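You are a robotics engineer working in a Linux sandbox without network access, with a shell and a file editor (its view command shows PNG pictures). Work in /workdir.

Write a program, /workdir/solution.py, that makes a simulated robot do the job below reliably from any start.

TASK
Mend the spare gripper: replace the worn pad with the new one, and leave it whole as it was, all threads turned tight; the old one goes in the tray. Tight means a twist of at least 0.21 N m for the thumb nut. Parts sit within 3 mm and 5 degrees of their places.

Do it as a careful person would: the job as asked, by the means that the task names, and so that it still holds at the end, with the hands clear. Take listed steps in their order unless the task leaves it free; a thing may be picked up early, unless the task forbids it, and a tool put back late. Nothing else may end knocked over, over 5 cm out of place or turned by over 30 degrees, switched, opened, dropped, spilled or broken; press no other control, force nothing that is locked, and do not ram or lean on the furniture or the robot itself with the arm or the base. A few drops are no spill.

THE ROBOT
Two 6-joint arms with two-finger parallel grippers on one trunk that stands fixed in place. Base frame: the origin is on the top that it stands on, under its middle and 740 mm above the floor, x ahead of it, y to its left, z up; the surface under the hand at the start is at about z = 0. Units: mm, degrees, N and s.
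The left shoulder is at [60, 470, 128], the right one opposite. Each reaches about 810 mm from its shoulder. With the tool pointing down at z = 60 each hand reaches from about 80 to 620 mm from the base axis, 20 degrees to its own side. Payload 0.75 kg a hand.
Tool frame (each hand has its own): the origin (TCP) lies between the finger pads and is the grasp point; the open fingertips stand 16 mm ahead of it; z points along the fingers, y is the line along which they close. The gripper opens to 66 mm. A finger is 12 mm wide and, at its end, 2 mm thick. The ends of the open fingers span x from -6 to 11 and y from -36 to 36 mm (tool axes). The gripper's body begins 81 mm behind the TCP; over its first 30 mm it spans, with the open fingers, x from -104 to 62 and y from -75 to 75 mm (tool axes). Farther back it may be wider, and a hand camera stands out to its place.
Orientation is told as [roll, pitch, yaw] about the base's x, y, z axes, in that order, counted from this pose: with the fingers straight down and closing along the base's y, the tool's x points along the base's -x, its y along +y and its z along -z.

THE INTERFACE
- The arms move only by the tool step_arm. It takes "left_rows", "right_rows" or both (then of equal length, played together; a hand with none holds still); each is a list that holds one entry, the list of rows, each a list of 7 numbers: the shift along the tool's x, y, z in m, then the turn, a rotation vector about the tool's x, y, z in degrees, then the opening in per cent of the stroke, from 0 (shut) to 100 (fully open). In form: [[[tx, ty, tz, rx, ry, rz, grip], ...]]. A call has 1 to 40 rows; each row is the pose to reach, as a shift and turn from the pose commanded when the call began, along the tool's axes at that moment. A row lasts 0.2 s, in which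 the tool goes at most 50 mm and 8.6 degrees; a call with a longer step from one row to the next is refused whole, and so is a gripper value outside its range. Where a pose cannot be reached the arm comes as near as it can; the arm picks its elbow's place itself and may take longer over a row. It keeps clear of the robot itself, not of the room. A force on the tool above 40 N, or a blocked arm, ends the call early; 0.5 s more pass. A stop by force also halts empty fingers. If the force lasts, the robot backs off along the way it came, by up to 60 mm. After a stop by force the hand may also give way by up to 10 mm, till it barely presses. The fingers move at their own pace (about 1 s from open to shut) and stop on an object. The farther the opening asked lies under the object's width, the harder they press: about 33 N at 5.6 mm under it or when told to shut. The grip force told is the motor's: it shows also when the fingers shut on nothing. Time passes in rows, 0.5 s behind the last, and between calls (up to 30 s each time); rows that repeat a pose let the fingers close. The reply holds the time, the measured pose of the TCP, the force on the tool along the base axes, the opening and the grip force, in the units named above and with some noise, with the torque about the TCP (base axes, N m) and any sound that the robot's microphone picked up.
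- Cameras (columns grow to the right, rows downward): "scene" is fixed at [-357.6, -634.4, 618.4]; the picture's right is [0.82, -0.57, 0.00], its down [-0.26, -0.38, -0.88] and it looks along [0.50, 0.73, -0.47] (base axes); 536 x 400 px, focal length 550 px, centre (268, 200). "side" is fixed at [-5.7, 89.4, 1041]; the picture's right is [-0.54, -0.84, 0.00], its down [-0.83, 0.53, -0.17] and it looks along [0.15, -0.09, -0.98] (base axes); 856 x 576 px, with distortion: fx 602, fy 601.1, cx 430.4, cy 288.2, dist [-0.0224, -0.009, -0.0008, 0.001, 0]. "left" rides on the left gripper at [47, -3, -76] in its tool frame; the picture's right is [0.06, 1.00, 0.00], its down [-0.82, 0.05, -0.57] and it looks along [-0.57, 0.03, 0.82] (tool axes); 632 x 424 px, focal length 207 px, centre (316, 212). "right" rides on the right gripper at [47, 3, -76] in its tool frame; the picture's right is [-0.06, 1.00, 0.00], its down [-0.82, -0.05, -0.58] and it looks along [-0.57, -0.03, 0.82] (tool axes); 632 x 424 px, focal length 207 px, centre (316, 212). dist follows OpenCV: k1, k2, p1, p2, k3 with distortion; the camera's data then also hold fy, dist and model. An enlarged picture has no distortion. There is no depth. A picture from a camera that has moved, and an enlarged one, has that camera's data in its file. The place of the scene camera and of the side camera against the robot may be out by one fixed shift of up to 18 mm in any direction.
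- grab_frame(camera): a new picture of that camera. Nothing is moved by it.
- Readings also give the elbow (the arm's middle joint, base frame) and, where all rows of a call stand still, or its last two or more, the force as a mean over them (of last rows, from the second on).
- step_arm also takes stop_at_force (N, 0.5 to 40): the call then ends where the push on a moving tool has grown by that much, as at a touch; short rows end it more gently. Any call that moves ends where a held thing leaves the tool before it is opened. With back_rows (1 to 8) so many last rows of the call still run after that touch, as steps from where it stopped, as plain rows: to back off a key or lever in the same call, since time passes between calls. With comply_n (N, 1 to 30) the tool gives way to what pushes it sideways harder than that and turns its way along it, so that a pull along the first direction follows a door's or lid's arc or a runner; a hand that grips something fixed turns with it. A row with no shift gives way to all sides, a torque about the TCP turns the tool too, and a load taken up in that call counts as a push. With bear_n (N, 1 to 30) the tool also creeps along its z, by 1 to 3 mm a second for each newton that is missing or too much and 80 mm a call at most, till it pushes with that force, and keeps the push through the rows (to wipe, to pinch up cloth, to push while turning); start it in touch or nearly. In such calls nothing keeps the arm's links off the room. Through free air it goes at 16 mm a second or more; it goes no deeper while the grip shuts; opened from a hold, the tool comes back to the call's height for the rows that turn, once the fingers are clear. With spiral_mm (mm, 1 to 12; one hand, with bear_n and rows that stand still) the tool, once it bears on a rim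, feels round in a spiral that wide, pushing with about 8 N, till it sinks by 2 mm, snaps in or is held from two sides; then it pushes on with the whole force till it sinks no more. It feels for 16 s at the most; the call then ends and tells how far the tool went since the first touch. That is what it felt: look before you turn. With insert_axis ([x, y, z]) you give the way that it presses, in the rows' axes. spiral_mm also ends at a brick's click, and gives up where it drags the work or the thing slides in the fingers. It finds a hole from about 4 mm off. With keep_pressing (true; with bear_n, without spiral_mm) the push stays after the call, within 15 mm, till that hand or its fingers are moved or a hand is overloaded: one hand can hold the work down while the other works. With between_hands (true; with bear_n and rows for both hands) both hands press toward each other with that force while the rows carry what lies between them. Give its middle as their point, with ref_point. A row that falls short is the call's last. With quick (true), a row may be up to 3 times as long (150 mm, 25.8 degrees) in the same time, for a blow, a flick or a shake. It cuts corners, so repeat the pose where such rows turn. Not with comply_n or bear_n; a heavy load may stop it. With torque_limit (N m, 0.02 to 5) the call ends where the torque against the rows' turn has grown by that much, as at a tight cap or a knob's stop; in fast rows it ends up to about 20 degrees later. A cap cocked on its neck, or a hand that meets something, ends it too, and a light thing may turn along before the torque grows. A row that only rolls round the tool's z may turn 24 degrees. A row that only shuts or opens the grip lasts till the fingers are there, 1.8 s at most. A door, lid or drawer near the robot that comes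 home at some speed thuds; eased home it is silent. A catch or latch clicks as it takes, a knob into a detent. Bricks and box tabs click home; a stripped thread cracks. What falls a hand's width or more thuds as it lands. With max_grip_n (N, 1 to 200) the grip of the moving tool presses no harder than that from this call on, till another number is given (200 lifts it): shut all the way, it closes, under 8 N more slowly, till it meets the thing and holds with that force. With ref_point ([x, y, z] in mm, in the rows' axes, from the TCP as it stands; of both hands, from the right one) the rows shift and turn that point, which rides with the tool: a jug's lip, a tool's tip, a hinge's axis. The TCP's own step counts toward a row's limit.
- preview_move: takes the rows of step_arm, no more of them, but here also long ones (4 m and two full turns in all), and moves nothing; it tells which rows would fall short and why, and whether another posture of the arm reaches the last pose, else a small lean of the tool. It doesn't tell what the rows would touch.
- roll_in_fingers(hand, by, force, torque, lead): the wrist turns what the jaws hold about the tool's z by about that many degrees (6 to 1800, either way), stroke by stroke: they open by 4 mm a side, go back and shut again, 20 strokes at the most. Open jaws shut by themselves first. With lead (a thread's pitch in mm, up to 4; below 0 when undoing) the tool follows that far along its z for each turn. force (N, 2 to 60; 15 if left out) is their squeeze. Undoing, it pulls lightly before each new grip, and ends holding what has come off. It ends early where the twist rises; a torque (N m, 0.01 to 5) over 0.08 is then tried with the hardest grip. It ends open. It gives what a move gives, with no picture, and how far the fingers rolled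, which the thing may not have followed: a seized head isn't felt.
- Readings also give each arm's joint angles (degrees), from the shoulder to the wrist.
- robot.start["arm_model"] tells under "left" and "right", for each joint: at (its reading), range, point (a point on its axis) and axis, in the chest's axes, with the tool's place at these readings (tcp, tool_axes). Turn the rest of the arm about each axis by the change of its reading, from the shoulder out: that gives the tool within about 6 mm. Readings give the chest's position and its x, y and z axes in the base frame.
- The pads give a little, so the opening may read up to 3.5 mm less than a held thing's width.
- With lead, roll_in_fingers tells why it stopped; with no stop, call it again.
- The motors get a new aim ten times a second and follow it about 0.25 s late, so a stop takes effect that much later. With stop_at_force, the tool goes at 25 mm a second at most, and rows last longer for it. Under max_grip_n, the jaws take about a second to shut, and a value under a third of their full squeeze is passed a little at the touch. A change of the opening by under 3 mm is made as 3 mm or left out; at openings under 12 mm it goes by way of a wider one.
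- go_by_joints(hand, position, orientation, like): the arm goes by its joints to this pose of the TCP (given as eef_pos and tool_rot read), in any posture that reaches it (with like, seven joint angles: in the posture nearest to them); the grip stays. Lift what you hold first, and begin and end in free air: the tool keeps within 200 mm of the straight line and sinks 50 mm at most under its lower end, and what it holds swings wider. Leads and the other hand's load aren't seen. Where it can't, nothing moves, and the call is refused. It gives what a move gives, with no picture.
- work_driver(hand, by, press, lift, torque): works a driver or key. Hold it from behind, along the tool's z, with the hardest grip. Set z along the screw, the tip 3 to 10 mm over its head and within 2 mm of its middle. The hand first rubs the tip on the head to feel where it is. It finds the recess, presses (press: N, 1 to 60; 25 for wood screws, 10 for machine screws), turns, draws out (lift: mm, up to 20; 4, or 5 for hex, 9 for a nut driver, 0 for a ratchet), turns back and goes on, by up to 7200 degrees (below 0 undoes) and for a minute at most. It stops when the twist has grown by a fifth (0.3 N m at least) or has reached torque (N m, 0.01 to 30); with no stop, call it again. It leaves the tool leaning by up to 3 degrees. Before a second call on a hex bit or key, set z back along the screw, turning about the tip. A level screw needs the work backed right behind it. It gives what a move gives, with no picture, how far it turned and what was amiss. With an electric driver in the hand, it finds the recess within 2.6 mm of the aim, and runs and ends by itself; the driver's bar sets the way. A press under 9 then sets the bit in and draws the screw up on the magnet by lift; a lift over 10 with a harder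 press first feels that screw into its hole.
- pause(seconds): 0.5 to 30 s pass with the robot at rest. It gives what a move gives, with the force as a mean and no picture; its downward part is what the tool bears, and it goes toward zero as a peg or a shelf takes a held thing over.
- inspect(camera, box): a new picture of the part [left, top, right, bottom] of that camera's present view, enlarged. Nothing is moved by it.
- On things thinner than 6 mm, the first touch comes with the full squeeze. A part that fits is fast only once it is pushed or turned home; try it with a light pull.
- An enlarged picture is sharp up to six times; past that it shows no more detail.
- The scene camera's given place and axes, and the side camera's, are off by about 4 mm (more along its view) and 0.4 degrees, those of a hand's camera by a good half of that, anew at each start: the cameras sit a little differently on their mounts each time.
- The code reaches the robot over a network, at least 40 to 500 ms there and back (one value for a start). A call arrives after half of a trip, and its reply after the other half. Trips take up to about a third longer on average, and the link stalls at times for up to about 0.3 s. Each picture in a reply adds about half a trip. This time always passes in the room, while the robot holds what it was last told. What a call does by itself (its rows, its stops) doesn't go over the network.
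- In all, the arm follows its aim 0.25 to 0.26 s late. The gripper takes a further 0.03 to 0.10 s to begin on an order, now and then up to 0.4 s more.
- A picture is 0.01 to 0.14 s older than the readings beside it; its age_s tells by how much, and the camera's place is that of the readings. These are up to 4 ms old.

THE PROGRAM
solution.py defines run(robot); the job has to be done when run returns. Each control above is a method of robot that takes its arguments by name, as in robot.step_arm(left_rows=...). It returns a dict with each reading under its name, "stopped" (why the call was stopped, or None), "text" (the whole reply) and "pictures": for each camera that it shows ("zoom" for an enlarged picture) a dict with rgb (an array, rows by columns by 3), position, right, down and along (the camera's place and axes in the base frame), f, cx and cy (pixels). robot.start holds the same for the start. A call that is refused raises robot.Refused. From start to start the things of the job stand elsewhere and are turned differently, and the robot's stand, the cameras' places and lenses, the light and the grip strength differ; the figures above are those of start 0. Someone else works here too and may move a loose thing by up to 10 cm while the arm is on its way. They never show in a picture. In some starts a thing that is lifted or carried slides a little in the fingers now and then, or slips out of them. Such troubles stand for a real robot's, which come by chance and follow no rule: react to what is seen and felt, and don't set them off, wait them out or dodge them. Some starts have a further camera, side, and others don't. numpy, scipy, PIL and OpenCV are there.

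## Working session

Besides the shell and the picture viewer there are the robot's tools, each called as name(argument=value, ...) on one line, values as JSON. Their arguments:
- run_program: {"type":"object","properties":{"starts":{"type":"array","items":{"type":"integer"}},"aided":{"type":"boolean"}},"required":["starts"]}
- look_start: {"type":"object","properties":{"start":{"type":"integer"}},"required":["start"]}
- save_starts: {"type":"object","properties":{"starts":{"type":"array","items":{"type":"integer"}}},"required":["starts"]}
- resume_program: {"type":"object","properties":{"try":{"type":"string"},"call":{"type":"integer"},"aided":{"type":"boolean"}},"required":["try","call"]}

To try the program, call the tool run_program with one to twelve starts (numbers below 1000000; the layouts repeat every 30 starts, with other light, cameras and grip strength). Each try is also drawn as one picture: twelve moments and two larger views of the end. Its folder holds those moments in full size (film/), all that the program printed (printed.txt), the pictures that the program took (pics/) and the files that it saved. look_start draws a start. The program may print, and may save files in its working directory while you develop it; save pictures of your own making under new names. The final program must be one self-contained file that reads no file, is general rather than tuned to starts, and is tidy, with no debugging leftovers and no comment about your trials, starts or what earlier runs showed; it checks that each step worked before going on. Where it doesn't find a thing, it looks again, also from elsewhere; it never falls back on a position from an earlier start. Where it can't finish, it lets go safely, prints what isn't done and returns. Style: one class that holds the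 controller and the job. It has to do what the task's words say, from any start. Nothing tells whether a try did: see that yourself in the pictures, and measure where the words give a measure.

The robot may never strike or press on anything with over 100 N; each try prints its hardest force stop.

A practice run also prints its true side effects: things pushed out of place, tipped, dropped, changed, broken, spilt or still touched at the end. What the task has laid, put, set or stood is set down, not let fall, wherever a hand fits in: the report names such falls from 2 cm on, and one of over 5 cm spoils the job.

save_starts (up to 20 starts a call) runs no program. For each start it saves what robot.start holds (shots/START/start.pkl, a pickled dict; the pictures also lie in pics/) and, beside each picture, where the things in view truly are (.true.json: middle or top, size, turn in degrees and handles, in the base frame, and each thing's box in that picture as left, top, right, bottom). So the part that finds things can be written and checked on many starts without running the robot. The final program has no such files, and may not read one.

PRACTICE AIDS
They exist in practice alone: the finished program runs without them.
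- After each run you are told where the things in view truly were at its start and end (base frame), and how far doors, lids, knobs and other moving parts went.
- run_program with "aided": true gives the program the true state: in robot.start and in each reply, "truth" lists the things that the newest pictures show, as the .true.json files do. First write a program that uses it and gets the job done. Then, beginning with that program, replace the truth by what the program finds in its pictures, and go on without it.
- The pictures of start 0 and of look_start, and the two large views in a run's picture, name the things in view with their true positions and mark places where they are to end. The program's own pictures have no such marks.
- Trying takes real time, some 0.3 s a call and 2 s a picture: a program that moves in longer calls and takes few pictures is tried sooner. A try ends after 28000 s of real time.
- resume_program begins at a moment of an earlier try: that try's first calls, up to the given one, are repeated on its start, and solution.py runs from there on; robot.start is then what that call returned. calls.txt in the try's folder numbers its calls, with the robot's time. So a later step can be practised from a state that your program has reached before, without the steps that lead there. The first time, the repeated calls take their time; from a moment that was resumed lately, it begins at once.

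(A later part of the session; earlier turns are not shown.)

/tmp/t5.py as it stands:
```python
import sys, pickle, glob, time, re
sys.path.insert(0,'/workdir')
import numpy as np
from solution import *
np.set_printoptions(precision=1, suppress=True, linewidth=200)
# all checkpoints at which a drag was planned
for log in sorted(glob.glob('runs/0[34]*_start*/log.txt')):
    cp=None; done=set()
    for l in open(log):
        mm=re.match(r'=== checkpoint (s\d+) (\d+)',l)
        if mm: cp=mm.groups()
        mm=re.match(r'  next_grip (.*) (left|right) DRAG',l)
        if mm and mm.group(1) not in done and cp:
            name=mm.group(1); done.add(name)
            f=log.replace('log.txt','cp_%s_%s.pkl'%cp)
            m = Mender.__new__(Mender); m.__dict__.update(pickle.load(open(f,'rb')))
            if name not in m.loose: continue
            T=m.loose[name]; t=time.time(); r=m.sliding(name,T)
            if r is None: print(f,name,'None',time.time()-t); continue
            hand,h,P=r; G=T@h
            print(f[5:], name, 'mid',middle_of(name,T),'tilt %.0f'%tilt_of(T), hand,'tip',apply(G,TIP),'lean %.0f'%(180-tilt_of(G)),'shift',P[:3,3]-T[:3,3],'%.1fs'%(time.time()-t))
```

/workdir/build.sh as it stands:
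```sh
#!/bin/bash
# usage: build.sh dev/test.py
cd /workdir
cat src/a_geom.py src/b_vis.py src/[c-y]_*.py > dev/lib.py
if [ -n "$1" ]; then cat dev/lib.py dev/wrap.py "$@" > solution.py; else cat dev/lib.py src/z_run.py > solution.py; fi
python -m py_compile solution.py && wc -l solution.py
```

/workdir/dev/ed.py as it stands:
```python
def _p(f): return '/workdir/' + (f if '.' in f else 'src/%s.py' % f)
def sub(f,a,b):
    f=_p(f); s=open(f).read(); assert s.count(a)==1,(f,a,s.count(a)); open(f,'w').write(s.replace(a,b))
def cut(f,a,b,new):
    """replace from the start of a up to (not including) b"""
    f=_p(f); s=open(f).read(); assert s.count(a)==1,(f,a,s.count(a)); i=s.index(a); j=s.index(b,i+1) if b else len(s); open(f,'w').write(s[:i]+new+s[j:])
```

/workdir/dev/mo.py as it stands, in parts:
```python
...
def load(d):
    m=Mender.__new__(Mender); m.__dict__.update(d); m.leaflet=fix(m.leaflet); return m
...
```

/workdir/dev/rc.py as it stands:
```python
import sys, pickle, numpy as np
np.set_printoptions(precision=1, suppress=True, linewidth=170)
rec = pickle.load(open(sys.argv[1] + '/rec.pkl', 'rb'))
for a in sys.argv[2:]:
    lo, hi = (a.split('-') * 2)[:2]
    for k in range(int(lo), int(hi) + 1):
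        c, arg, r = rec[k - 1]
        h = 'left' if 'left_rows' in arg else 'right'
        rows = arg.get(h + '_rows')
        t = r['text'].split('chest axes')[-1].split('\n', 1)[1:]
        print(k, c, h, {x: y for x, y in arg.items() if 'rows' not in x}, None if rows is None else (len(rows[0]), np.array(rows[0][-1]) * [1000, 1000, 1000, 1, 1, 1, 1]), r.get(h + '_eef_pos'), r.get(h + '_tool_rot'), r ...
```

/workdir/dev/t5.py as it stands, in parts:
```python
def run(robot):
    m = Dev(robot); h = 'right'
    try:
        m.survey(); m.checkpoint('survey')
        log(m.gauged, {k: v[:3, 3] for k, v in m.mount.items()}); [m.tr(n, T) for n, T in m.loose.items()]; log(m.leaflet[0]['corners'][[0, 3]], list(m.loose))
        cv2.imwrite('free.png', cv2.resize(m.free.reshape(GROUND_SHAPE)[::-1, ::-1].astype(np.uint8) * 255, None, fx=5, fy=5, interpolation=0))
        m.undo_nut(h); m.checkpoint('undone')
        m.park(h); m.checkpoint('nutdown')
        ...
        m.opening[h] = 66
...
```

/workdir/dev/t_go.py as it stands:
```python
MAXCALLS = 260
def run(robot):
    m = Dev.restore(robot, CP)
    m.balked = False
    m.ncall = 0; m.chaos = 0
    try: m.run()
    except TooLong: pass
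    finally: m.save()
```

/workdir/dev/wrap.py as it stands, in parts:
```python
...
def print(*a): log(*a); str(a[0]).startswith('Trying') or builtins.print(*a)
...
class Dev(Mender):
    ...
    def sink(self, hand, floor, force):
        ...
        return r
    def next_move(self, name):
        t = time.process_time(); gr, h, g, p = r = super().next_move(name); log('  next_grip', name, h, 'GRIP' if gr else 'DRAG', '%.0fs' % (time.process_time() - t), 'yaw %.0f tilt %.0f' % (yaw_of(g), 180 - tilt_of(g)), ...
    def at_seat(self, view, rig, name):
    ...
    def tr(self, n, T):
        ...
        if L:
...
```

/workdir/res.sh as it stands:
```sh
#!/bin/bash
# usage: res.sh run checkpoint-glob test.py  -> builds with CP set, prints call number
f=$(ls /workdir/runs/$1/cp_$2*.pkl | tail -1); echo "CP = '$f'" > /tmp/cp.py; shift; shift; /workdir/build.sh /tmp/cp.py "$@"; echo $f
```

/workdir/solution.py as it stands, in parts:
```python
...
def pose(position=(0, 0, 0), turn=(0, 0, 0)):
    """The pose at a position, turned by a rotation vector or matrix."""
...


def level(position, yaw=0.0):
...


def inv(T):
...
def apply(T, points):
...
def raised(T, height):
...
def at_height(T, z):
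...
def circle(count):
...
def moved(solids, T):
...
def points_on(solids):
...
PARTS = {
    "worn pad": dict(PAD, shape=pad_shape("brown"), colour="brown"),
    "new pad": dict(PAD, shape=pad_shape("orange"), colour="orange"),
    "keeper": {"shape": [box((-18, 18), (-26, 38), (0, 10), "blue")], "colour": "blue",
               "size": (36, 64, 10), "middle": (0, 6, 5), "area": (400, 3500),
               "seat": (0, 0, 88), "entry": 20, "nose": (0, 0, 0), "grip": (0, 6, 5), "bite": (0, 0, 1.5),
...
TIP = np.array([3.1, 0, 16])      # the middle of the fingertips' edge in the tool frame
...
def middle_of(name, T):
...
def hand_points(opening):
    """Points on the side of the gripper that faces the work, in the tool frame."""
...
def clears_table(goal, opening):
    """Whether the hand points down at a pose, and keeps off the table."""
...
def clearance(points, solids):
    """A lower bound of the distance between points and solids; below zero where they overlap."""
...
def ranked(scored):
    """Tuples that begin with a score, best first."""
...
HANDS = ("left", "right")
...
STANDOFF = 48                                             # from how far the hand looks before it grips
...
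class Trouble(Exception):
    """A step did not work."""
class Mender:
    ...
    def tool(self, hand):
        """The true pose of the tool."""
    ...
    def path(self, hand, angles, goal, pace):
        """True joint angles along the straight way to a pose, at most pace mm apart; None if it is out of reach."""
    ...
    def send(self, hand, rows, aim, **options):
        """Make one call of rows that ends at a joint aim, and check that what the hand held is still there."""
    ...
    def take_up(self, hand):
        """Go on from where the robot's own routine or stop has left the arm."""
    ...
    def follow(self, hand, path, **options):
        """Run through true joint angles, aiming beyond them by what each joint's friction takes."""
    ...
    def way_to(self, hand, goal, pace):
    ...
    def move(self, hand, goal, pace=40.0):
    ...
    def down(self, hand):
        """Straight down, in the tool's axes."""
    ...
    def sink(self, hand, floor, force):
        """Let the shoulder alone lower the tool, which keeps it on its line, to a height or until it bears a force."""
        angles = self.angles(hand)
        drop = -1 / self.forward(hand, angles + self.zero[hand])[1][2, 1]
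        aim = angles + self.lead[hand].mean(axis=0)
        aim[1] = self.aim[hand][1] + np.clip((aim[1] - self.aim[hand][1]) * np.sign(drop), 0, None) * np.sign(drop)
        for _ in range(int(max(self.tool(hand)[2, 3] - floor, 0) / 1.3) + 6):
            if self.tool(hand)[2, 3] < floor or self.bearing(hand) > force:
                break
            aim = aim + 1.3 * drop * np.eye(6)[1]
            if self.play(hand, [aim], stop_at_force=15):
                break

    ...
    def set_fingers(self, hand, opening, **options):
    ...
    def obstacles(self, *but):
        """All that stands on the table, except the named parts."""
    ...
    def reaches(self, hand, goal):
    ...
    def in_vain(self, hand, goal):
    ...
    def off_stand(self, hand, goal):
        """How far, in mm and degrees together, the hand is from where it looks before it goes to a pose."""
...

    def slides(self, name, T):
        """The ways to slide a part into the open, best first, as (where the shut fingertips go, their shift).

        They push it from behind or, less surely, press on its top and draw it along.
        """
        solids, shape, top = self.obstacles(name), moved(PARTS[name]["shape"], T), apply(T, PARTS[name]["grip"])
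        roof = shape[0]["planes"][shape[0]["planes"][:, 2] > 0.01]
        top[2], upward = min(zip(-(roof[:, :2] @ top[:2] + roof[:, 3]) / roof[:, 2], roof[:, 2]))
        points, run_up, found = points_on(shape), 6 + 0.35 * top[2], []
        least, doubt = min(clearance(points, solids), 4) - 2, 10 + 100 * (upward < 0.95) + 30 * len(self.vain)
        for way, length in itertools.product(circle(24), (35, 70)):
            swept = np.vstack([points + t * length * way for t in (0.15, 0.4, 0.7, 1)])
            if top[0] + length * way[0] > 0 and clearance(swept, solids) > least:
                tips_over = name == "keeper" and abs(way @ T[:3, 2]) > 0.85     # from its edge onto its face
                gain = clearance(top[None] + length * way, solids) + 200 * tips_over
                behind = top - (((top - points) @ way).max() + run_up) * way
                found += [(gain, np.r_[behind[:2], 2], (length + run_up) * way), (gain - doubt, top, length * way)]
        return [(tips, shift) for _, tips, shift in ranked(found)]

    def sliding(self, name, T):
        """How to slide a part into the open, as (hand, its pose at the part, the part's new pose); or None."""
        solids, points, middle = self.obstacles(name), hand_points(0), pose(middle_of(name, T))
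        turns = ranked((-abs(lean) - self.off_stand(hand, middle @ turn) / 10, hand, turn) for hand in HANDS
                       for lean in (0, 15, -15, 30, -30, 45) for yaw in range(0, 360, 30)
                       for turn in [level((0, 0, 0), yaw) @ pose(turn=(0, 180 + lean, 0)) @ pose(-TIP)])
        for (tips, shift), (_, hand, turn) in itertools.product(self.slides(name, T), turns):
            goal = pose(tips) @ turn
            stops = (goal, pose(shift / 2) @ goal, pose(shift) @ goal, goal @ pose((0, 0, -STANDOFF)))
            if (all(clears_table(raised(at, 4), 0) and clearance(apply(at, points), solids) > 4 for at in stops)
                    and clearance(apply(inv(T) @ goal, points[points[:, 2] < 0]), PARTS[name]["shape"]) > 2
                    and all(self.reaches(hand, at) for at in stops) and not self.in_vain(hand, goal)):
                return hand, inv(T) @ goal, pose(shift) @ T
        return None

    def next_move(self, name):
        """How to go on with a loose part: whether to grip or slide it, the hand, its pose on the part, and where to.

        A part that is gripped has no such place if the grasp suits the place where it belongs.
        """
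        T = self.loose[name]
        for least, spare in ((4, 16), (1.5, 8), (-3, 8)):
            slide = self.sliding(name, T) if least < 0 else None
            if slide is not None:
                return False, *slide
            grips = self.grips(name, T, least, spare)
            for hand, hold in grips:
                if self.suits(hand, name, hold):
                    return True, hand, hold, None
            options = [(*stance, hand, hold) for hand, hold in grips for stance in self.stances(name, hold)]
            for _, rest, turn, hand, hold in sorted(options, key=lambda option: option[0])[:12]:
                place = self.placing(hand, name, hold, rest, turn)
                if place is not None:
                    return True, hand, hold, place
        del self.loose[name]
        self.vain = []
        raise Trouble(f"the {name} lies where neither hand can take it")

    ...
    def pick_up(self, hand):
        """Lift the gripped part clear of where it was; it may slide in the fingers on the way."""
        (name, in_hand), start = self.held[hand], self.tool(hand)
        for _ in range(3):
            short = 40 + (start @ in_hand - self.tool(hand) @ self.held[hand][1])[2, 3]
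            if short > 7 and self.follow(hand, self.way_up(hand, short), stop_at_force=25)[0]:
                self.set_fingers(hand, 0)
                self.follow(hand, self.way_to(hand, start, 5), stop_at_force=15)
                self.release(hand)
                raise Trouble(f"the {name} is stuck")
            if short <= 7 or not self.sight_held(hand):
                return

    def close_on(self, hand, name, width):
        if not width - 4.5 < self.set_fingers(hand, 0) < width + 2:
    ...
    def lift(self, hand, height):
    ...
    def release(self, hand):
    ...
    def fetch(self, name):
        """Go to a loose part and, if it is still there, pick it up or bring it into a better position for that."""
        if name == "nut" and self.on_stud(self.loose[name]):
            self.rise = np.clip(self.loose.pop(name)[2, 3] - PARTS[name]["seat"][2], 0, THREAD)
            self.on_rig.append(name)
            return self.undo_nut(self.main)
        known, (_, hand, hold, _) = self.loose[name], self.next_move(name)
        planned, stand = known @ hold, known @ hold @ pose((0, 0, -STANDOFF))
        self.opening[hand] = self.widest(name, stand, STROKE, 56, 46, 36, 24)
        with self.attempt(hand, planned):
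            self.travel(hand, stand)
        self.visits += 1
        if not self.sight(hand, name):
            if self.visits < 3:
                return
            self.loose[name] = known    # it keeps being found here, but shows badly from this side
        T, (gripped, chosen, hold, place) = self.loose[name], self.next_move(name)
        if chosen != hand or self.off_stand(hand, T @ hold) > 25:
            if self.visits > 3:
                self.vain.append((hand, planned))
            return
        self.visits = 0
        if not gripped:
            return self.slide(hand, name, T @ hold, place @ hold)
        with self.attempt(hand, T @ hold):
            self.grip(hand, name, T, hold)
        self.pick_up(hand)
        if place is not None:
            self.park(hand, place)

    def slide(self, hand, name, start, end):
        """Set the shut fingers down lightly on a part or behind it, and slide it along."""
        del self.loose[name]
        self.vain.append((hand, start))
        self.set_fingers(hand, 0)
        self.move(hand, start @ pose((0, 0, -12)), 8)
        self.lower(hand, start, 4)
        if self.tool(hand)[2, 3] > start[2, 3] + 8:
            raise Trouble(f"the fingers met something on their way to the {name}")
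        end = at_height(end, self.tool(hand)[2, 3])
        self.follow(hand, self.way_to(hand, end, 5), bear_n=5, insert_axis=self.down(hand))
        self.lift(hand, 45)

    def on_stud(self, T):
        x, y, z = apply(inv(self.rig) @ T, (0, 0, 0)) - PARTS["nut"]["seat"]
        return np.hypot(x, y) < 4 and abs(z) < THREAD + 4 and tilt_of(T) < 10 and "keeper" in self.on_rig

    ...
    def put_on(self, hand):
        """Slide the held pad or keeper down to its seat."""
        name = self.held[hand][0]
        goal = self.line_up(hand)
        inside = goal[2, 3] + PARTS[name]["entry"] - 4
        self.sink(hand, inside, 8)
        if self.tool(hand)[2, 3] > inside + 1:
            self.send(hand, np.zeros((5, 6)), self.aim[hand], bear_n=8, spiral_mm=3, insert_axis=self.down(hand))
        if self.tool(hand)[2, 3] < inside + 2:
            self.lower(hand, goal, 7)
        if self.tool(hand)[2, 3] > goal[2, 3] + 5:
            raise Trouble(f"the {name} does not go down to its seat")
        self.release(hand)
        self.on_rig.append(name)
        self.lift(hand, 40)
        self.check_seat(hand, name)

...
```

```bash
cd /workdir/dev && cat > /tmp/e1.py <<'EOF'
from ed import *
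cut('e_plan','''    def slides(self, name, T):''','''    def next_move(self, name):''','''    def slides(self, name, T):
        """The ways to slide a part into the open, best first, as (how, where the shut fingertips go, their shift).

        They push it from behind or, less surely, press on its top and drag it.
        """
        solids, shape, top = self.obstacles(name), moved(PARTS[name]["shape"], T), apply(T, PARTS[name]["grip"])
        roof = shape[0]["planes"][shape[0]["planes"][:, 2] > 0.01]
        top[2], upward = min(zip(-(roof[:, :2] @ top[:2] + roof[:, 3]) / roof[:, 2], roof[:, 2]))
        points, found = points_on(shape), []
        least, doubt = min(clearance(points, solids), 4) - 2, 10 + 100 * (upward < 0.95) + 30 * len(self.vain)
        for way, length in itertools.product(circle(24), (35, 70)):
            swept = np.vstack([points + t * length * way for t in (0.15, 0.4, 0.7, 1)])
            if top[0] + length * way[0] > 0 and clearance(swept, solids) > least:
                tips_over = name == "keeper" and abs(way @ T[:3, 2]) > 0.85     # from its edge onto its face
                gain, back = clearance(top[None] + length * way, solids) + 200 * tips_over, (top - points) @ way
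                found.append((gain - doubt, "drag", top, length * way))
                foot, rim = points[:, 2].min() + 4, points[back > back.max() - 8, 2].max()
                for z in {foot, max(rim - 10, foot)}:
                    run_up = 7 + 0.35 * (rim - z)
                    behind = np.r_[(top - (back.max() + run_up) * way)[:2], z]
                    found.append((gain - (z - foot) / 4, "push", behind, (length + run_up) * way))
        return [slide for _, *slide in ranked(found)]

    def sliding(self, name, T):
        """The best way to slide a part, as (how, hand, its pose on the part, the part's new pose); or None."""
        solids, points, middle = self.obstacles(name), hand_points(0), pose(middle_of(name, T))
        turns = ranked((-abs(lean) - self.off_stand(hand, middle @ turn) / 10, hand, turn) for hand in HANDS
                       for lean in (0, 15, -15, 30, -30, 45) for yaw in range(0, 360, 30)
                       for turn in [level((0, 0, 0), yaw) @ pose(turn=(0, 180 + lean, 0)) @ pose(-TIP)])
        for (how, tips, shift), (_, hand, turn) in itertools.product(self.slides(name, T), turns):
            goal = pose(tips) @ turn
            stops = (goal, pose(shift / 2) @ goal, pose(shift) @ goal, goal @ pose((0, 0, -STANDOFF)))
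            if (all(clears_table(raised(at, 2), 0) and clearance(apply(at, points), solids) > 4 for at in stops)
                    and (how == "drag" or clearance(apply(inv(T) @ goal, points), PARTS[name]["shape"]) > 2)
                    and all(self.reaches(hand, at) for at in stops) and not self.in_vain(hand, goal)):
                return how, hand, inv(T) @ goal, pose(shift) @ T
        return None

''')
sub('e_plan','''"""How to go on with a loose part: whether to grip or slide it, the hand, its pose on the part, and where to.''','''"""How to go on with a loose part: "grip", "push" or "drag", the hand, its pose on the part, and where to.''')
sub('e_plan','''return False, *slide''','''return slide''')
sub('e_plan','''return True, hand, hold, None''','''return "grip", hand, hold, None''')
sub('e_plan','''return True, hand, hold, place''','''return "grip", hand, hold, place''')
sub('f_job','''(gripped, chosen, hold, place)''','''(how, chosen, hold, place)''')
sub('f_job','''        if not gripped:
            return self.slide(hand, name, T @ hold, place @ hold)''','''        if how != "grip":
            return self.slide(hand, name, how, T @ hold, place @ hold)''')
cut('f_job','''    def slide(self, hand''','''    def on_stud(self''','''    def slide(self, hand, name, how, start, end):
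        """Push a part along with the shut fingers, or press them on it and drag it."""
        del self.loose[name]
        self.vain.append((hand, start))
        self.set_fingers(hand, 0)
        self.move(hand, start @ pose((0, 0, -15)), 8)
        self.follow(hand, self.way_to(hand, raised(start, 2 * (how == "drag")), 4), stop_at_force=15)
        if self.tool(hand)[2, 3] > start[2, 3] + 8:
            raise Trouble(f"the fingers met something on their way to the {name}")
        if how == "drag":
            self.sink(hand, start[2, 3] - 10, 4)
            end = at_height(end, self.tool(hand)[2, 3])
            self.follow(hand, self.way_to(hand, end, 5), bear_n=5, insert_axis=self.down(hand))
        else:
            self.follow(hand, self.way_to(hand, end, 5), stop_at_force=20)
        self.lift(hand, 45)

''')
sub('dev/wrap.py',"""'GRIP' if gr else 'DRAG'""","""gr.upper()""")
EOF
PYTHONPATH=. python /tmp/e1.py && cd .. && ./build.sh && awk 'length>120' solution.py; sed -i 's/hand,h,P=r/how,hand,h,P=r/; s/, hand,.tip./, hand,how,"tip"/' /tmp/t5.py; python /tmp/t5.py; cat dev/tr.sh
```

```text
1837 solution.py
034_start43/cp_s13_13.pkl keeper mid [134.9 -41.1  18.1] tilt 98 right push tip [167.4 -32.4   3.5] lean 0 shift [-51.5 -13.8   0. ] 0.2s
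035_start43/cp_s13_13.pkl keeper mid [135.  -41.8  17.3] tilt 82 right push tip [167.6 -33.1   2.6] lean 0 shift [-51.6 -13.8   0. ] 0.2s
040_start103/cp_s10_153.pkl keeper mid [260.1 -20.7 104.9] tilt 57 right push tip [286.1 -20.7 110. ] lean 0 shift [-80.5   0.    0. ] 1.2s
040_start104/cp_s14_185.pkl worn pad mid [220.   67.1  64.6] tilt 91 left push tip [252.6  87.7  62.3] lean 0 shift [-77.8 -20.8   0. ] 1.4s
040_start105/cp_s17_242.pkl keeper mid [112.6 -23.3   4.1] tilt 0 left push tip [101.4 -65.1   3. ] lean 0 shift [20.5 76.4  0. ] 0.2s
040_start108/cp_s14_173.pkl worn pad mid [318.7  67.   65.2] tilt 89 right push tip [351.1  87.7  63.4] lean 15 shift [-77.8 -20.8   0. ] 1.5s
040_start109/cp_s09_132.pkl worn pad mid [162.7  11.2  65.5] tilt 87 right push tip [194.9  31.9  64.1] lean 0 shift [-77.8 -20.8   0. ] 0.8s
040_start110/cp_s22_315.pkl keeper mid [101.3  34.8   4.7] tilt 0 right push tip [89.4 -9.4  3.7] lean 15 shift [20.5 76.4  0. ] 0.2s
042_start116/cp_s12_174.pkl keeper mid [ 144.5 -137.2   14.1] tilt 38 right push tip [ 154.5 -174.3   19.1] lean 30 shift [-20.8  77.8   0. ] 1.2s
042_start123/cp_s24_244.pkl new pad mid [-10.  150.5  15.8] tilt 90 left push tip [-40.3 117.7   7.8] lean 0 shift [41.3 71.6  0. ] 0.3s
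045_start125/cp_s09_126.pkl worn pad mid [361.8 -59.3  18.5] tilt 115 right drag tip [357.9 -48.3  26.2] lean 0 shift [ 0. 70.  0.] 2.0s
045_start126/cp_s17_235.pkl new pad mid [72.1 37.  20.7] tilt 90 left drag tip [72.5 49.2 40.7] lean 30 shift [-18.1  67.6   0. ] 1.0s
045_start126/cp_s26_420.pkl nut mid [ 180.7 -494.2    6.2] tilt 180 right drag tip [ 180.7 -494.2   11.6] lean 30 shift [ 67.6 -18.1   0. ] 4.4s
#!/bin/bash
# usage: tr.sh NNN  -> troubles per start
for d in $(ls -d /workdir/runs/$1_start* | sort -V); do echo "== ${d##*start}: $(/workdir/dev/ev.sh $d 900 | grep -E "TROUBLE|STOP|DRAG|^Stopped" | grep -v -E "torque grew|sank and bears" | sed -e 's/TROUBLE //; s/ has slipped out of the fingers/ SLIP/; s/ has slipped (let fall)/ DROP/; s/ next_grip \(.*\) DRAG.*/drag \1/; s/stopped in row.*force on the tool.*got/force/; s/the //' | uniq | tr '\n' ';' | cut -c1-${2:-600}) $(grep -c 'at_seat.*False' $d/log.txt | sed 's/^0$//')"; done
```

```bash
cd /workdir && cat > /tmp/t6.py <<'EOF'
import sys, pickle, glob, time, re
sys.path.insert(0,'/workdir')
import numpy as np
from solution import *
np.set_printoptions(precision=1, suppress=True, linewidth=200)
m = Mender.__new__(Mender); m.__dict__.update(pickle.load(open('runs/045_start125/cp_s09_126.pkl','rb')))
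name='worn pad'; T=m.loose[name]; solids=m.obstacles(name); pts=hand_points(0)
print('leaflet', m.leaflet[0]['corners']); print('rig', m.rig[:3,3])
P=points_on(moved(PARTS[name]['shape'],T)); print(P.min(0),P.max(0))
for how,tips,shift in m.slides(name,T):
    best=(-99,)
    for lean in (0,15,-15,30,-30,45):
        for yaw in range(0,360,15):
            goal=level(tips,yaw)@pose(turn=(0,180+lean,0))@pose(-TIP)
            stops=(goal, pose(shift / 2) @ goal, pose(shift) @ goal, goal @ pose((0, 0, -STANDOFF)))
            cs=[[clearance(apply(at,pts),[s]) for s in solids] for at in stops]
            c=np.min(cs); own=clearance(apply(inv(T)@goal,pts),PARTS[name]['shape'])
            if how=='drag' or own>2: best=max(best,(round(c,1),lean,yaw,np.unravel_index(np.argmin(cs),np.shape(cs)),[m.reaches(h,goal) for h in HANDS]))
    print(how,tips,shift,best)
EOF
python /tmp/t6.py
```

```text
leaflet [[ 377.1 -381.3    0. ]
 [ 511.  -386.   266. ]
 [ 571.9 -388.1    0. ]
 [ 391.9   42.4    0. ]
 [ 525.8   37.7  266. ]
 [ 586.7   35.6    0. ]]
rig [ 272.1 -173.3    0. ]
[334.  -93.2  -0.4] [388.6 -26.2  39.7]
push [ 357.9 -107.4    3.6] [ 0.  84.2  0. ] (np.float64(-5.6), -15, 75, (np.int64(2), np.int64(31)), [False, True])
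push [ 357.9 -107.4    3.6] [ 0.  49.2  0. ] (np.float64(-0.2), 0, 195, (np.int64(1), np.int64(31)), [False, True])
push [357.9 -13.7   3.6] [ -0.  -47.5   0. ] (np.float64(-5.4), 0, 240, (np.int64(1), np.int64(31)), [True, False])
push [357.9 -13.7   3.6] [ -0.  -82.5   0. ] (np.float64(-6.3), 0, 240, (np.int64(1), np.int64(31)), [True, False])
push [357.9 -15.7   9.5] [ -0.  -45.5   0. ] (np.float64(-6.3), 0, 75, (np.int64(1), np.int64(31)), [True, True])
push [357.9 -15.7   9.5] [ -0.  -80.5   0. ] (np.float64(-5.3), 0, 240, (np.int64(1), np.int64(31)), [True, False])
push [ 357.9 -103.7   14.3] [ 0.  80.5  0. ] (np.float64(-3.7), 0, 195, (np.int64(2), np.int64(31)), [False, True])
push [ 357.9 -103.7   14.3] [ 0.  45.5  0. ] (np.float64(-0.2), 0, 195, (np.int64(1), np.int64(31)), [False, True])
push [ 372.9 -104.5    3.6] [-12.7  47.5   0. ] (np.float64(-4.4), 15, 180, (np.int64(2), np.int64(31)), [False, True])
push [367.5 -12.5   3.6] [-12.3 -45.9   0. ] (np.float64(-5.2), -15, 30, (np.int64(2), np.int64(31)), [True, True])
push [366.9 -14.5   9.5] [-11.8 -43.9   0. ] (np.float64(-5.2), -15, 30, (np.int64(2), np.int64(31)), [True, True])
push [ 372.  -100.9   14.3] [-11.8  43.9   0. ] (np.float64(-2.3), -15, 315, (np.int64(2), np.int64(22)), [False, True])
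drag [357.9 -48.3  26.2] [ 0. 70.  0.] (np.float64(6.7), 0, 195, (np.int64(1), np.int64(28)), [False, True])
drag [357.9 -48.3  26.2] [ 0. 35.  0.] (np.float64(6.7), 0, 180, (np.int64(1), np.int64(28)), [False, True])
drag [357.9 -48.3  26.2] [ -0. -35.   0.] (np.float64(8.2), 0, 180, (np.int64(0), np.int64(31)), [False, True])
drag [357.9 -48.3  26.2] [ -0. -70.   0.] (np.float64(8.2), 0, 180, (np.int64(0), np.int64(31)), [False, True])
drag [357.9 -48.3  26.2] [-9.1 33.8  0. ] (np.float64(6.7), 0, 180, (np.int64(1), np.int64(28)), [False, True])
drag [357.9 -48.3  26.2] [ -9.1 -33.8   0. ] (np.float64(8.2), 0, 180, (np.int64(0), np.int64(31)), [False, True])
```

```bash
cd /workdir/dev && cat > /tmp/e1.py <<'EOF'
from ed import *
cut('e_plan','''        points, found = points_on(shape), []''','''        return [slide for''','''        points, found = points_on(shape), []
        least, doubt = min(clearance(points, solids), 4) - 2, 10 + 100 * (upward < 0.95) + 30 * len(self.vain)
        low, high = points[:, 2].min() + 4, points[:, 2].max()
        for way, length in itertools.product(circle(24), (35, 70)):
            swept = np.vstack([points + t * length * way for t in (0.15, 0.4, 0.7, 1)])
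            if top[0] + length * way[0] > 0 and clearance(swept, solids) > least:
                tips_over = name == "keeper" and abs(way @ T[:3, 2]) > 0.85     # from its edge onto its face
                gain = clearance(top[None] + length * way, solids) + 200 * tips_over
                found.append((gain - doubt, "drag", top, length * way))
                for z in {low, max(high - 12, low)}:
                    run_up, back = 7 + 0.35 * (high - z), ((top - points[points[:, 2] > z + 5]) @ way).max()
                    behind = np.r_[(top - (back + run_up) * way)[:2], z]
                    found.append((gain - (z - low) / 4, "push", behind, (length + run_up) * way))
''')
sub('dev/tr.sh','TROUBLE|STOP|DRAG|','TROUBLE|STOP|DRAG|PUSH|')
sub('dev/tr.sh',r"s/ next_grip \(.*\) DRAG.*/drag \1/;",r"s/ next_grip \(.*\) DRAG.*/drag \1/; s/ next_grip \(.*\) PUSH.*/push \1/;")
EOF
PYTHONPATH=. python /tmp/e1.py && cd .. && ./build.sh && awk 'length>120' solution.py; python /tmp/t5.py; cat dev/ev.sh; ./res.sh 045_start125 s09 dev/t_go.py
```

```text
1837 solution.py
034_start43/cp_s13_13.pkl keeper mid [134.9 -41.1  18.1] tilt 98 right push tip [167.7 -32.3   3.5] lean 0 shift [-51.8 -13.9   0. ] 0.2s
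035_start43/cp_s13_13.pkl keeper mid [135.  -41.8  17.3] tilt 82 right push tip [167.8 -33.    2.6] lean 0 shift [-51.8 -13.9   0. ] 0.2s
040_start103/cp_s10_153.pkl keeper mid [260.1 -20.7 104.9] tilt 57 right push tip [290.8 -28.9 110.8] lean 0 shift [-78.4  21.    0. ] 1.2s
040_start104/cp_s14_185.pkl worn pad mid [220.   67.1  64.6] tilt 91 right push tip [244.3  79.1  74. ] lean 15 shift [-81.2   0.    0. ] 1.5s
040_start105/cp_s17_242.pkl keeper mid [112.6 -23.3   4.1] tilt 0 left push tip [101.4 -65.1   3. ] lean 0 shift [20.5 76.4  0. ] 0.2s
040_start108/cp_s14_173.pkl worn pad mid [318.7  67.   65.2] tilt 89 right push tip [343.3  79.   74.4] lean 15 shift [-81.2   0.    0. ] 1.4s
040_start109/cp_s09_132.pkl worn pad mid [162.7  11.2  65.5] tilt 87 right push tip [187.5  23.3  74.8] lean 0 shift [-81.2   0.    0. ] 1.0s
040_start110/cp_s22_315.pkl keeper mid [101.3  34.8   4.7] tilt 0 right push tip [89.4 -9.4  3.7] lean 15 shift [20.5 76.4  0. ] 0.2s
042_start116/cp_s12_174.pkl keeper mid [ 144.5 -137.2   14.1] tilt 38 right push tip [ 185.2 -148.1   17.2] lean 0 shift [-78.4  21.    0. ] 1.6s
042_start123/cp_s24_244.pkl new pad mid [-10.  150.5  15.8] tilt 90 left push tip [-42.6 113.8   7.8] lean 0 shift [43.6 75.5  0. ] 0.3s
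045_start125/cp_s09_126.pkl worn pad mid [361.8 -59.3  18.5] tilt 115 right push tip [357.9 -93.8  27.7] lean 0 shift [ 0.  81.2  0. ] 0.9s
045_start126/cp_s17_235.pkl new pad mid [72.1 37.  20.7] tilt 90 left drag tip [72.5 49.2 40.7] lean 30 shift [-18.1  67.6   0. ] 0.9s
045_start126/cp_s26_420.pkl nut mid [ 180.7 -494.2    6.2] tilt 180 right drag tip [ 180.7 -494.2   11.6] lean 30 shift [ 67.6 -18.1   0. ] 4.4s
#!/bin/bash
# usage: ev.sh run [n lines]
grep -E -A1 "locate" $1/log.txt | grep truth > /dev/null
awk '/^STEP/{sub(/loose.*/,"");print;next} /TROUBLE|DROP|STOP|TEXT|^The new|^Stopped|FAILED|next_grip|  sight /{print;next} /  locate/{print;getline;if($0~/truth/)print}' $1/log.txt | sed -e 's/array//g; s/  */ /g; s/; the commanded pose is now the measured one//' | cut -c1-190 | head -${2:-60}
1983 solution.py
/workdir/runs/045_start125/cp_s09_126.pkl
```

resume_program(try="045_start125", call=126, aided=true)

```text
start 125: the program ran to its end; ended at 794 s after 261 calls; force stops 0; side effects: none; picture: runs/046_start125/film.png
truly, at the start (base frame, mm): finger pad middle [270.0, -26.0, 88.0], turned 90.0 degrees; pad keeper middle [270.0, 12.0, 93.0], turned 90.0 degrees; new pad middle [285.0, 124.0, 26.0], turned -126.0 degrees; pad keeper middle [270.0, -172.0, 93.0], turned -90.0 degrees; thumb nut middle [270.0, 18.0, 107.0], turned -90.0 degrees; thumb nut middle [270.0, -178.0, 107.0], turned -90.0 degrees; worn pad middle [270.0, -134.0, 88.0], turned -90.0 degrees; scrap tray top [225.0, -344.0, 4.0], turned -124.0 degrees; leaflet middle [474.0, -183.0, 133.0], turned -93.0 degrees; tray middle [225.0, -344.0, 15.0], turned -124.0 degrees
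truly, at the end (base frame, mm): finger pad middle [270.0, -26.0, 88.0], turned 90.0 degrees; pad keeper middle [270.0, 12.0, 93.0], turned 90.0 degrees; new pad middle [270.0, -134.0, 88.0], turned -90.0 degrees; pad keeper middle [270.0, -172.0, 93.0], turned -90.0 degrees; thumb nut middle [270.0, 18.0, 107.0], turned -90.0 degrees; thumb nut middle [270.0, -178.0, 107.0], turned -67.0 degrees; worn pad middle [227.0, -343.0, 18.0], turned -35.0 degrees; scrap tray top [225.0, -344.0, 4.0], turned -124.0 degrees; leaflet middle [474.0, -183.0, 133.0], turned -93.0 degrees; tray middle [225.0, -344.0, 15.0], turned -124.0 degrees
```

```bash
cd /workdir && dev/ev.sh $(ls -d runs/046*) 40
```

```text
STEP [] held {} 
 next_grip worn pad right PUSH 1s yaw -141 tilt 115 (([369.38, 1.51, 31.02]), 'tilt 115')
 sight right worn pad (([369.11, -79.25, 30.22]), 'yaw 16.6 tilt 115.2')
 next_grip worn pad right PUSH 1s yaw -141 tilt 115 (([369.11, 1.95, 30.22]), 'tilt 115')
STEP [] held {} 
 locate worn pad [366.54 7.09 25. ] (([367.12, 12.68, 18.28]), 'yaw -2.5 tilt 115.0') 24 [0.7, 0.69, 0.61, 0.61] cpu 26 fit 8
 truth worn pad [365.0, 6.0, 14.0] -93.0 115 mine-true [ 2.08 5.69 -0.22] yaw 0.5 tilt 115.0
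STEP [] held {} 
 next_grip worn pad left PUSH 1s yaw 174 tilt 115 (([366.22, 72.09, 30.66]), 'tilt 115')
 sight left worn pad (([368.71, -10.35, 33.58]), 'yaw -2.6 tilt 115.0')
 next_grip worn pad left PUSH 1s yaw 174 tilt 115 (([368.71, 70.85, 33.58]), 'tilt 115')
STEP [] held {} 
 locate worn pad [369.22 83.83 25. ] (([368.71, 87.82, 21.04]), 'yaw 0.2 tilt 115.0') 8 [0.86, 0.86, 0.75, 0.42] cpu 12 fit 16
 truth worn pad [365.0, 83.0, 14.0] -90.0 115 mine-true [3.72 3.82 2.54] yaw 0.2 tilt 115.0
STEP [] held {} 
 next_grip worn pad left GRIP 1s yaw -90 tilt 120 (([164.72, 55.28, 51.6 ]), 'tilt 160')
 sight left worn pad (([368.19, 66.03, 33.31]), 'yaw 0.2 tilt 115.0')
 next_grip worn pad left GRIP 1s yaw -90 tilt 120 (([164.72, 55.28, 51.6 ]), 'tilt 160')
STEP [] held {} 
 next_grip worn pad right GRIP 0s yaw -90 tilt 165 None
 sight right worn pad (([187.73, 34.91, 30.31]), 'yaw 45.1 tilt 115.0')
 next_grip worn pad right GRIP 0s yaw -90 tilt 120 None
STEP [] held {'right': 'worn pad'} 
 sight right tray (([ 228.65, -339.51, 1.07]), 'yaw 55.7 tilt 0.0')
 sight right tray (([ 228.9 , -339.4 , 1.46]), 'yaw 55.7 tilt 0.1')
STEP [] held {} 
 next_grip new pad left GRIP 1s yaw 90 tilt 30 None
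 sight left new pad (([290.97, 132.01, 1.81]), 'yaw -35.8 tilt 0.3')
 next_grip new pad left GRIP 1s yaw 90 tilt 30 None
STEP [] held {'left': 'new pad'} 
 STOP 139 it did not get where it was sent [0.2, -0.9, -1.6]
TROUBLE 139 the left arm was stopped: it did not get where it was sent
STEP ['new pad'] held {} 
 next_grip keeper right GRIP 0s yaw 90 tilt 0 None
 sight right keeper (([ 142.07, -189.11, -0.8 ]), 'yaw 0.5 tilt 0.1')
 next_grip keeper right GRIP 0s yaw 90 tilt 0 None
STEP ['new pad'] held {'right': 'keeper'} 
STEP ['new pad', 'keeper'] held {} 
 next_grip nut right GRIP 1s yaw -180 tilt 0 None
 sight right nut (([ 142.2 , -262.63, 0.34]), 'yaw -83.1 tilt 0.0')
```

```bash
cd /workdir && python dev/rc.py runs/046_start125 134-143 | cut -c1-230; python - <<'EOF'
import pickle
for d,k in (('046_start125',139),('045_start127',188),('042_start118',256)):
    r=pickle.load(open('/workdir/runs/%s/rec.pkl'%d,'rb'))
    print(d, [l for l in r[k-1][2]['text'].split('\n') if 'left' in l and ('reach' in l or 'angles' in l or 'eef' in l or 'rot' in l)], r[k-2][2]['left_eef_pos'], r[k-2][2]['left_joint angles'])
EOF
```

```text
134 step_arm left {'bear_n': 8, 'spiral_mm': 3, 'insert_axis': [-0.477481559918488, 0.0016215602275748344, 0.878640273650278]} (5, array([0., 0., 0., 0., 0., 0., 0.])) [269.3, -117.5, 107.2] [-0.1, 32.7, 91.5] [7.1, -18.5, 7.0] 39
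135 step_arm left {'stop_at_force': 15} (3, array([ 0.5, -3.6,  2.4, -1. , -3. ,  0. ,  0. ])) [269.3, -118.1, 107.8] [0.7, 29.9, 91.1] [1.9, -8.6, 3.8] 39.0 None 
136 step_arm left {'stop_at_force': 15} (1, array([-5.1,  3.7,  5.9, -0.3, -0.7,  0.1,  0. ])) [269.7, -118.0, 107.4] [0.8, 30.0, 91.3] [4.1, -13.2, 10.2] 39.0 None 
137 step_arm left {} (2, array([ 0. ,  0. ,  0. ,  0. ,  0. ,  0. , 81.8])) [265.1, -107.8, 86.8] [2.4, 26.1, 91.5] [-0.5, 0.7, -0.3] 54.0 None 
138 preview_move left {} (1, array([ 17.3,   1. , -36. ,   0. ,   0. ,   0. , 100. ])) None None None None None 
139 step_arm left {} (12, array([ 11.3,   3.3, -38.9,  -0.6,  -2. ,  -0.4,  81.8])) [261.7, -98.0, 106.3] [3.8, 22.3, 92.0] [0.2, -0.9, -1.6] 54.0 None 
140 step_arm left {} (2, array([  0.,   0.,   0.,   0.,   0.,   0., 100.])) [261.9, -98.1, 107.0] [3.7, 22.3, 92.0] [1.3, -0.5, -1.5] 66.0 None 
141 preview_move left {} (1, array([ 16.7,   2.2, -41.7,   0. ,   0. ,   0. , 100. ])) None None None None None 
142 step_arm left {} (13, array([ 16.9,   1. , -38.3,   0.3,  -0.3,  -0.4, 100. ])) [263.7, -98.4, 162.5] [3.0, 23.3, 92.2] [-2.4, 3.9, -0.9] 66.0 None 
143 step_arm left {} (20, array([-340.5,   49.2, -330.9,  -14.9,  -19.1,   91. ,  100. ])) [213.1, 344.0, 334.2] [-2.8, -0.2, 0.0] [0.8, -0.5, 1.1] 66.0 None Traceback (most recent call last):
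  File "<stdin>", line 4, in <module>
KeyError: 'left_eef_pos'
```

```bash
cd /workdir && python dev/rc.py runs/046_start125 122-134 | cut -c1-200; python - <<'EOF'
import pickle
r=pickle.load(open('/workdir/runs/046_start125/rec.pkl','rb'))
for k in (134,139):
    print(r[k-1][2]['stopped']); print([l for l in r[k-1][2]['text'].split('\n') if not l.startswith(('right_','chest'))])
EOF
grep -B12 -A8 "STOP 139" runs/046_start125/log.txt | cut -c1-200
```

```text
122 step_arm left {} (4, array([ 1. ,  1.5, -0.1, -0.5,  0.3, -0.3,  0. ])) [270.2, -118.4, 137.0] [0.3, 29.6, 90.7] [-0.3, -0.1, -0.2] 39.0 None 
123 step_arm left {'stop_at_force': 15} (1, array([-1.3, -0.7,  1. ,  0.2, -0.4,  0.2,  0. ])) [270.2, -119.1, 137.7] [0.3, 29.9, 90.8] [0.8, -3.1, -0.1] 39.0 None 
124 step_arm left {'stop_at_force': 15} (1, array([-0.6, -0. ,  1.1, -0. , -0.1, -0. ,  0. ])) [270.8, -119.2, 136.7] [0.3, 30.0, 90.8] [0.2, -3.8, -0.4] 39.0 None 
125 step_arm left {'stop_at_force': 15} (1, array([-0.6, -0. ,  1.1, -0. , -0.1, -0. ,  0. ])) [269.8, -117.7, 135.7] [0.5, 29.4, 90.8] [-0.3, 2.9, -1.6] 39.0 None 
126 step_arm left {'stop_at_force': 15} (1, array([-0.6, -0. ,  1.1, -0. , -0.1, -0. ,  0. ])) [269.8, -117.7, 135.8] [0.5, 29.4, 90.8] [-1.1, 2.2, -0.4] 39.0 None 
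127 step_arm left {'stop_at_force': 15} (1, array([-0.6, -0. ,  1.1, -0. , -0.1, -0. ,  0. ])) [269.9, -118.0, 136.0] [0.5, 29.5, 90.8] [-0.6, 1.1, -1.2] 39.0 None 
128 step_arm left {'stop_at_force': 15} (1, array([-0.6, -0. ,  1.1, -0. , -0.1, -0. ,  0. ])) [269.7, -117.8, 135.8] [0.5, 29.4, 90.8] [-0.5, 3.0, -1.1] 39.0 None 
129 step_arm left {'stop_at_force': 15} (1, array([-0.6, -0. ,  1.1, -0. , -0.1, -0. ,  0. ])) [269.6, -117.7, 135.8] [0.5, 29.4, 90.8] [-0.2, 1.6, -0.3] 39.0 None 
130 step_arm left {'stop_at_force': 15} (1, array([-0.6, -0. ,  1.1, -0. , -0.1, -0. ,  0. ])) [269.9, -118.4, 136.1] [0.4, 29.6, 90.8] [-0.1, 1.8, -0.6] 39.0 None 
131 step_arm left {'stop_at_force': 15} (1, array([-0.6, -0. ,  1.1, -0. , -0.1, -0. ,  0. ])) [269.9, -118.4, 135.9] [0.4, 29.6, 90.8] [-1.0, 2.8, -0.7] 39.0 None 
132 step_arm left {'stop_at_force': 15} (1, array([-0.6, -0. ,  1.1, -0. , -0.1, -0. ,  0. ])) [269.6, -118.2, 132.7] [0.7, 29.1, 90.8] [-1.5, 3.7, -0.8] 39.0 None 
133 step_arm left {'stop_at_force': 15} (1, array([-0.6, -0. ,  1.1, -0. , -0.1, -0. ,  0. ])) [269.6, -118.3, 132.5] [0.7, 29.0, 90.8] [-2.5, 4.0, 0.0] 39.0 None 
134 step_arm left {'bear_n': 8, 'spiral_mm': 3, 'insert_axis': [-0.477481559918488, 0.0016215602275748344, 0.878640273650278]} (5, array([0., 0., 0., 0., 0., 0., 0.])) [269.3, -117.5, 107.2] [-0.1, 32
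None
['time: 564.2', 'left_eef_pos: [269.3, -117.5, 107.2]', 'left_tool_rot: [-0.1, 32.7, 91.5]', 'left_wrist_force: [7.1, -18.5, 7.0]', 'left_mean force: [-0.29, 0.88, 6.79]', 'left_moment: [0.04, 0.1, -0.36]', 'left_opening: 39.0', 'left_finger_force: 32.6', 'left_joint angles: [66.7, 36.8, 0.0, 64.2, 15.3, 49.2, 151.2]', 'left_elbow: [149.8, 261.1, 332.1]', "left joints allow a turn about the tool's z of: [320.0, -20.0]", 'the left tool went since the first touch: [-0.9, 1.9, -0.7]']
None
['time: 571.1', 'left_eef_pos: [261.7, -98.0, 106.3]', 'left_tool_rot: [3.8, 22.3, 92.0]', 'left_wrist_force: [0.2, -0.9, -1.6]', 'left_moment: [-0.05, 0.03, -0.01]', 'left_opening: 54.0', 'left_finger_force: 0.1', 'left_joint angles: [66.7, 39.7, 0.0, 56.1, 12.7, 65.1, 154.4]', 'left_elbow: [154.0, 251.9, 321.0]', "left joints allow a turn about the tool's z of: [330.0, -20.0]"]
=== checkpoint s18 109 t 513.7 real 573
STEP [] held {'left': 'new pad'} loose {'nut': [140.0, -260.0, 0.0], 'keeper': [140.0, -186.0, 0.0], 'worn pad': [247.0, -352.0, 36.0], 'tray': [229.0, -339.0, 1.0]} binned True
  fit 80 share 0.88 moved [ 2.33 -1.74  2.48 -0.3  -0.43 -0.23] at [ 274.99 -175.55    2.64] yaw -0.2 tilt 0.5
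  fit 81 share 0.89 moved [ 0.09 -0.11  0.08  0.01 -0.03  0.04] at [ 275.15 -175.65    2.72] yaw -0.1 tilt 0.5
  zero left [-0.08 -0.19  0.37 -0.74  0.03 -0.23] rig [ 272.36 -174.56] 0.15
  fit 82 share 0.94 moved [ 0.01  0.13 -0.09  0.02  0.08 -0.04] at [ 270.67 -123.4    88.05] yaw 0.3 tilt 1.0
  held True new pad [ 0.05 -2.03 32.04] tool z in part [ 0.   -0.49 -0.87] open 39.0
     truth new pad [268.0, -134.0, 114.0] -90.0 1 mine-true [ 2.84  3.68 -0.06] yaw 0.3 tilt 1.0
  settle 8 [-0.59 -0.53  0.69 -0.46  0.41 -0.17]
  sink 11 [-0.69  0.23 -4.6   0.6   0.36 -0.09] over floor 3.0 F [-2.5, 4.0, 0.0]
  sink 1 [ 0.4   0.08 -0.38 -0.1   0.08  0.15] over floor 9.9 F [4.1, -13.2, 10.2]
  lower 2 [ 0.49 -0.64  0.07 -0.05 -0.03 -0.45] F [4.1, -13.2, 10.2] None
  STOP 139 it did not get where it was sent [0.2, -0.9, -1.6]
TROUBLE 139 the left arm was stopped: it did not get where it was sent
=== checkpoint t18 139 t 571.1 real 650
Trying again: the left arm was stopped: it did not get where it was sent.
=== checkpoint s19 142 t 575.8 real 654
STEP ['new pad'] held {} loose {'nut': [140.0, -260.0, 0.0], 'keeper': [140.0, -186.0, 0.0], 'worn pad': [247.0, -352.0, 36.0], 'tray': [229.0, -339.0, 1.0]} binned True
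  next_grip keeper right GRIP 0s yaw 90 tilt 0 None
  fit 83 share 0.85 moved [ 2.03 -3.12 -0.79  0.12  0.02  0.59] at [ 142.03 -183.12    4.21] yaw 0.6 tilt 0.1
  holes keeper 0.89 0.03 tilt 0 
```

```bash
cd /workdir/dev && cat > /tmp/e1.py <<'EOF'
from ed import *
sub('c_arm','''- floor, 0) / 1.3) + 6):''','''- floor, 0) / 1.3) + 12):''')
sub('f_job','''        if self.tool(hand)[2, 3] > inside + 1:
            self.send(''','''        caught = self.tool(hand)[2, 3] > inside + 1
        if caught:
            self.send(''')
sub('f_job','''        self.release(hand)
        self.on_rig.append(name)
        self.lift(hand, 40)
''','''        self.release(hand)
        if caught:      # only the free arm shows where the spiral has left its aim
            self.take_up(hand)
        self.on_rig.append(name)
        self.lift(hand, 40)
''')
EOF
PYTHONPATH=. python /tmp/e1.py && cd .. && ./build.sh && awk 'length>120' solution.py; grep -h "  sink" runs/04[025]_start*/log.txt | awk '{print $2}' | sort -n | uniq -c | tr '\n' ';'; echo; grep "STOP 208" -B8 -A6 runs/045_start129/log.txt | cut -c1-180; grep -B6 -A3 "no clear way" runs/045_start128/log.txt | cut -c1-200 | head -30; grep -B14 "fingers did not close" runs/045_start132/log.txt | cut -c1-200 | head -30
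```

```text
1840 solution.py
     42 0;     25 1;     18 2;     40 3;     36 4;     21 5;      8 6;     12 7;     20 8;     22 9;     17 10;     31 11;     18 12;     17 13;      7 14;      2 15;
  fit 89 share 0.38 moved [ 3.59  0.72  5.29  0.39 -0.02  0.07] at [ 206.53 -315.96   82.11] yaw 13.5 tilt 89.8
  fit 90 share 0.43 moved [ 4.2   0.87 -1.03  1.75 -5.8   0.66] at [ 207.04 -316.18   68.27] yaw 14.1 tilt 83.8
  fit 91 share 0.55 moved [ 5.06  1.08 -5.19  1.7  -4.99  0.92] at [ 207.95 -316.13   60.59] yaw 14.4 tilt 84.6
  fit 92 share 0.56 moved [ 5.05  1.06 -1.59  1.67 -5.74  0.98] at [ 207.94 -316.17   59.76] yaw 14.5 tilt 83.9
  fit 93 share 0.46 moved [ 2.97  0.6   0.12  2.06 -6.02 -0.04] at [ 205.72 -316.05   81.24] yaw 13.5 tilt 83.6
  fit 94 share 0.45 moved [-2.04 -0.17  1.2   1.36 -3.78  1.2 ] at [ 200.91 -317.53   87.72] yaw 14.7 tilt 85.9
  held False worn pad [ 3.66  0.   33.84] tool z in part [ 0.86  0.   -0.5 ] open 18.9
     truth worn pad [232.0, -312.0, 60.0] -77.0 73 mine-true [-2.27 -4.89 20.92] yaw 0.5 tilt 89.9
  STOP 208 stopped in row 7 (right hand): the force on the tool changed by as much as was asked; the commanded pose now lies on the row's line, as far along as the tool got [0.6, 0
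  lower 1 [ -2.14  -0.7  -26.9   -0.59   0.19   0.51] F [0.6, 0.5, -1.6] stopped in row 7 (right hand): the force on the tool changed by as much as was asked; the commanded pose no
  fit 95 share 0.88 moved [ 0.06  1.54  0.22 -0.03 -0.   -1.44] at [ 226.14 -313.23   15.22] yaw -1.4 tilt 0.0
  fit refine 0.77
  fit 96 share 0.88 moved [-1.22 -0.28  0.22 -0.04 -0.   -0.07] at [ 226.14 -313.23   15.22] yaw -0.1 tilt 0.0
  fit refine 0.77
  sight right tray (array([ 226.14, -313.24,    0.22]), 'yaw 103.6 tilt 0.0')
  held True nut [-0.1  -2.85 15.86] tool z in part [-0.01 -0.69 -0.72] open 28.4
     truth nut [269.0, -159.0, 48.0] -169.0 180 mine-true [ 5.66 -2.35 -8.43] yaw -101.9 tilt 4.8
  fit 92 share 0.94 moved [-0.13 -0.19 -0.13  1.96  0.11 -0.06] at [ 274.06 -162.84   57.23] yaw 178.7 tilt 2.8
  holes nut 0.79 0.90 tilt 3 
  held True nut [-0.22 -3.03 16.  ] tool z in part [-0.01 -0.67 -0.74] open 28.4
     truth nut [268.0, -160.0, 74.0] -170.0 179 mine-true [ 6.15 -2.41 -7.79] yaw -101.3 tilt 2.8
TROUBLE 316 the right hand has no clear way to [ 166. -220.   70.]
=== checkpoint t21 316 t 668.6 real 1024
Trying again: the right hand has no clear way to [ 166. -220.   70.].
=== checkpoint s22 319 t 679.3 real 1036
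STEP ['new pad', 'keeper'] held {'right': 'nut'} loose {'worn pad': [58.0, -268.0, 6.0], 'tray': [60.0, -268.0, 2.0]} binned True
DROP nut [ 229.67 -200.18  110.01]
STEP ['worn pad', 'keeper'] held {'right': 'nut'} loose {'tray': [290.0, -202.0, 0.0], 'new pad': [145.0, 59.0, 0.0]} binned False
  fit 18 share 0.91 moved [ 0.08  0.25 -1.26 -0.98  0.08 -0.02] at [ 161.26 -120.3    63.46] yaw 175.8 tilt 0.7
  holes nut 0.52 0.19 tilt 1 
  held True nut [-0.15  3.22 10.11] tool z in part [-0.   -0.01 -1.  ] open 28.2
     truth nut [156.0, -124.0, 73.0] 15.0 2 mine-true [ 5.21  3.81 -0.54] yaw 70.8 tilt 0.7
  sink 3 [-0.36 -0.79 -2.51 -0.41  0.17 -0.01] over floor 10.2 F [-0.7, -1.4, 3.8]
  lower 4 [-0.44  1.69 -0.22  0.58  0.04 -0.11] F [-0.7, -1.4, 3.8] None
=== checkpoint s04 80 t 140.9 real 197
STEP ['worn pad', 'keeper'] held {} loose {'tray': [290.0, -202.0, 0.0], 'new pad': [145.0, 59.0, 0.0], 'nut': [160.0, -120.0, 0.0]} binned False
  fit 19 share 0.92 moved [-0.05  0.45  0.01 -0.14 -0.05 -0.01] at [274.33 -23.21   0.08] yaw -0.0 tilt 0.2
  fit 20 share 0.90 moved [-0.16  0.04 -0.29 -0.08  0.02 -0.04] at [274.12 -23.29  -0.17] yaw -0.1 tilt 0.2
  zero right [-1.28 -0.49  0.37  4.75 -2.12  1.15] rig [274.4  -23.14] 0.01
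  settle 0 [-0.59 -0.62  0.74  0.14 -0.04 -0.23]
  settle 0 [ 0.22  0.27  0.91  0.25 -0.21 -0.2 ]
TROUBLE 87 the fingers did not close on the keeper
=== checkpoint t04 87 t 152.7 real 213
Trying again: the fingers did not close on the keeper.
```

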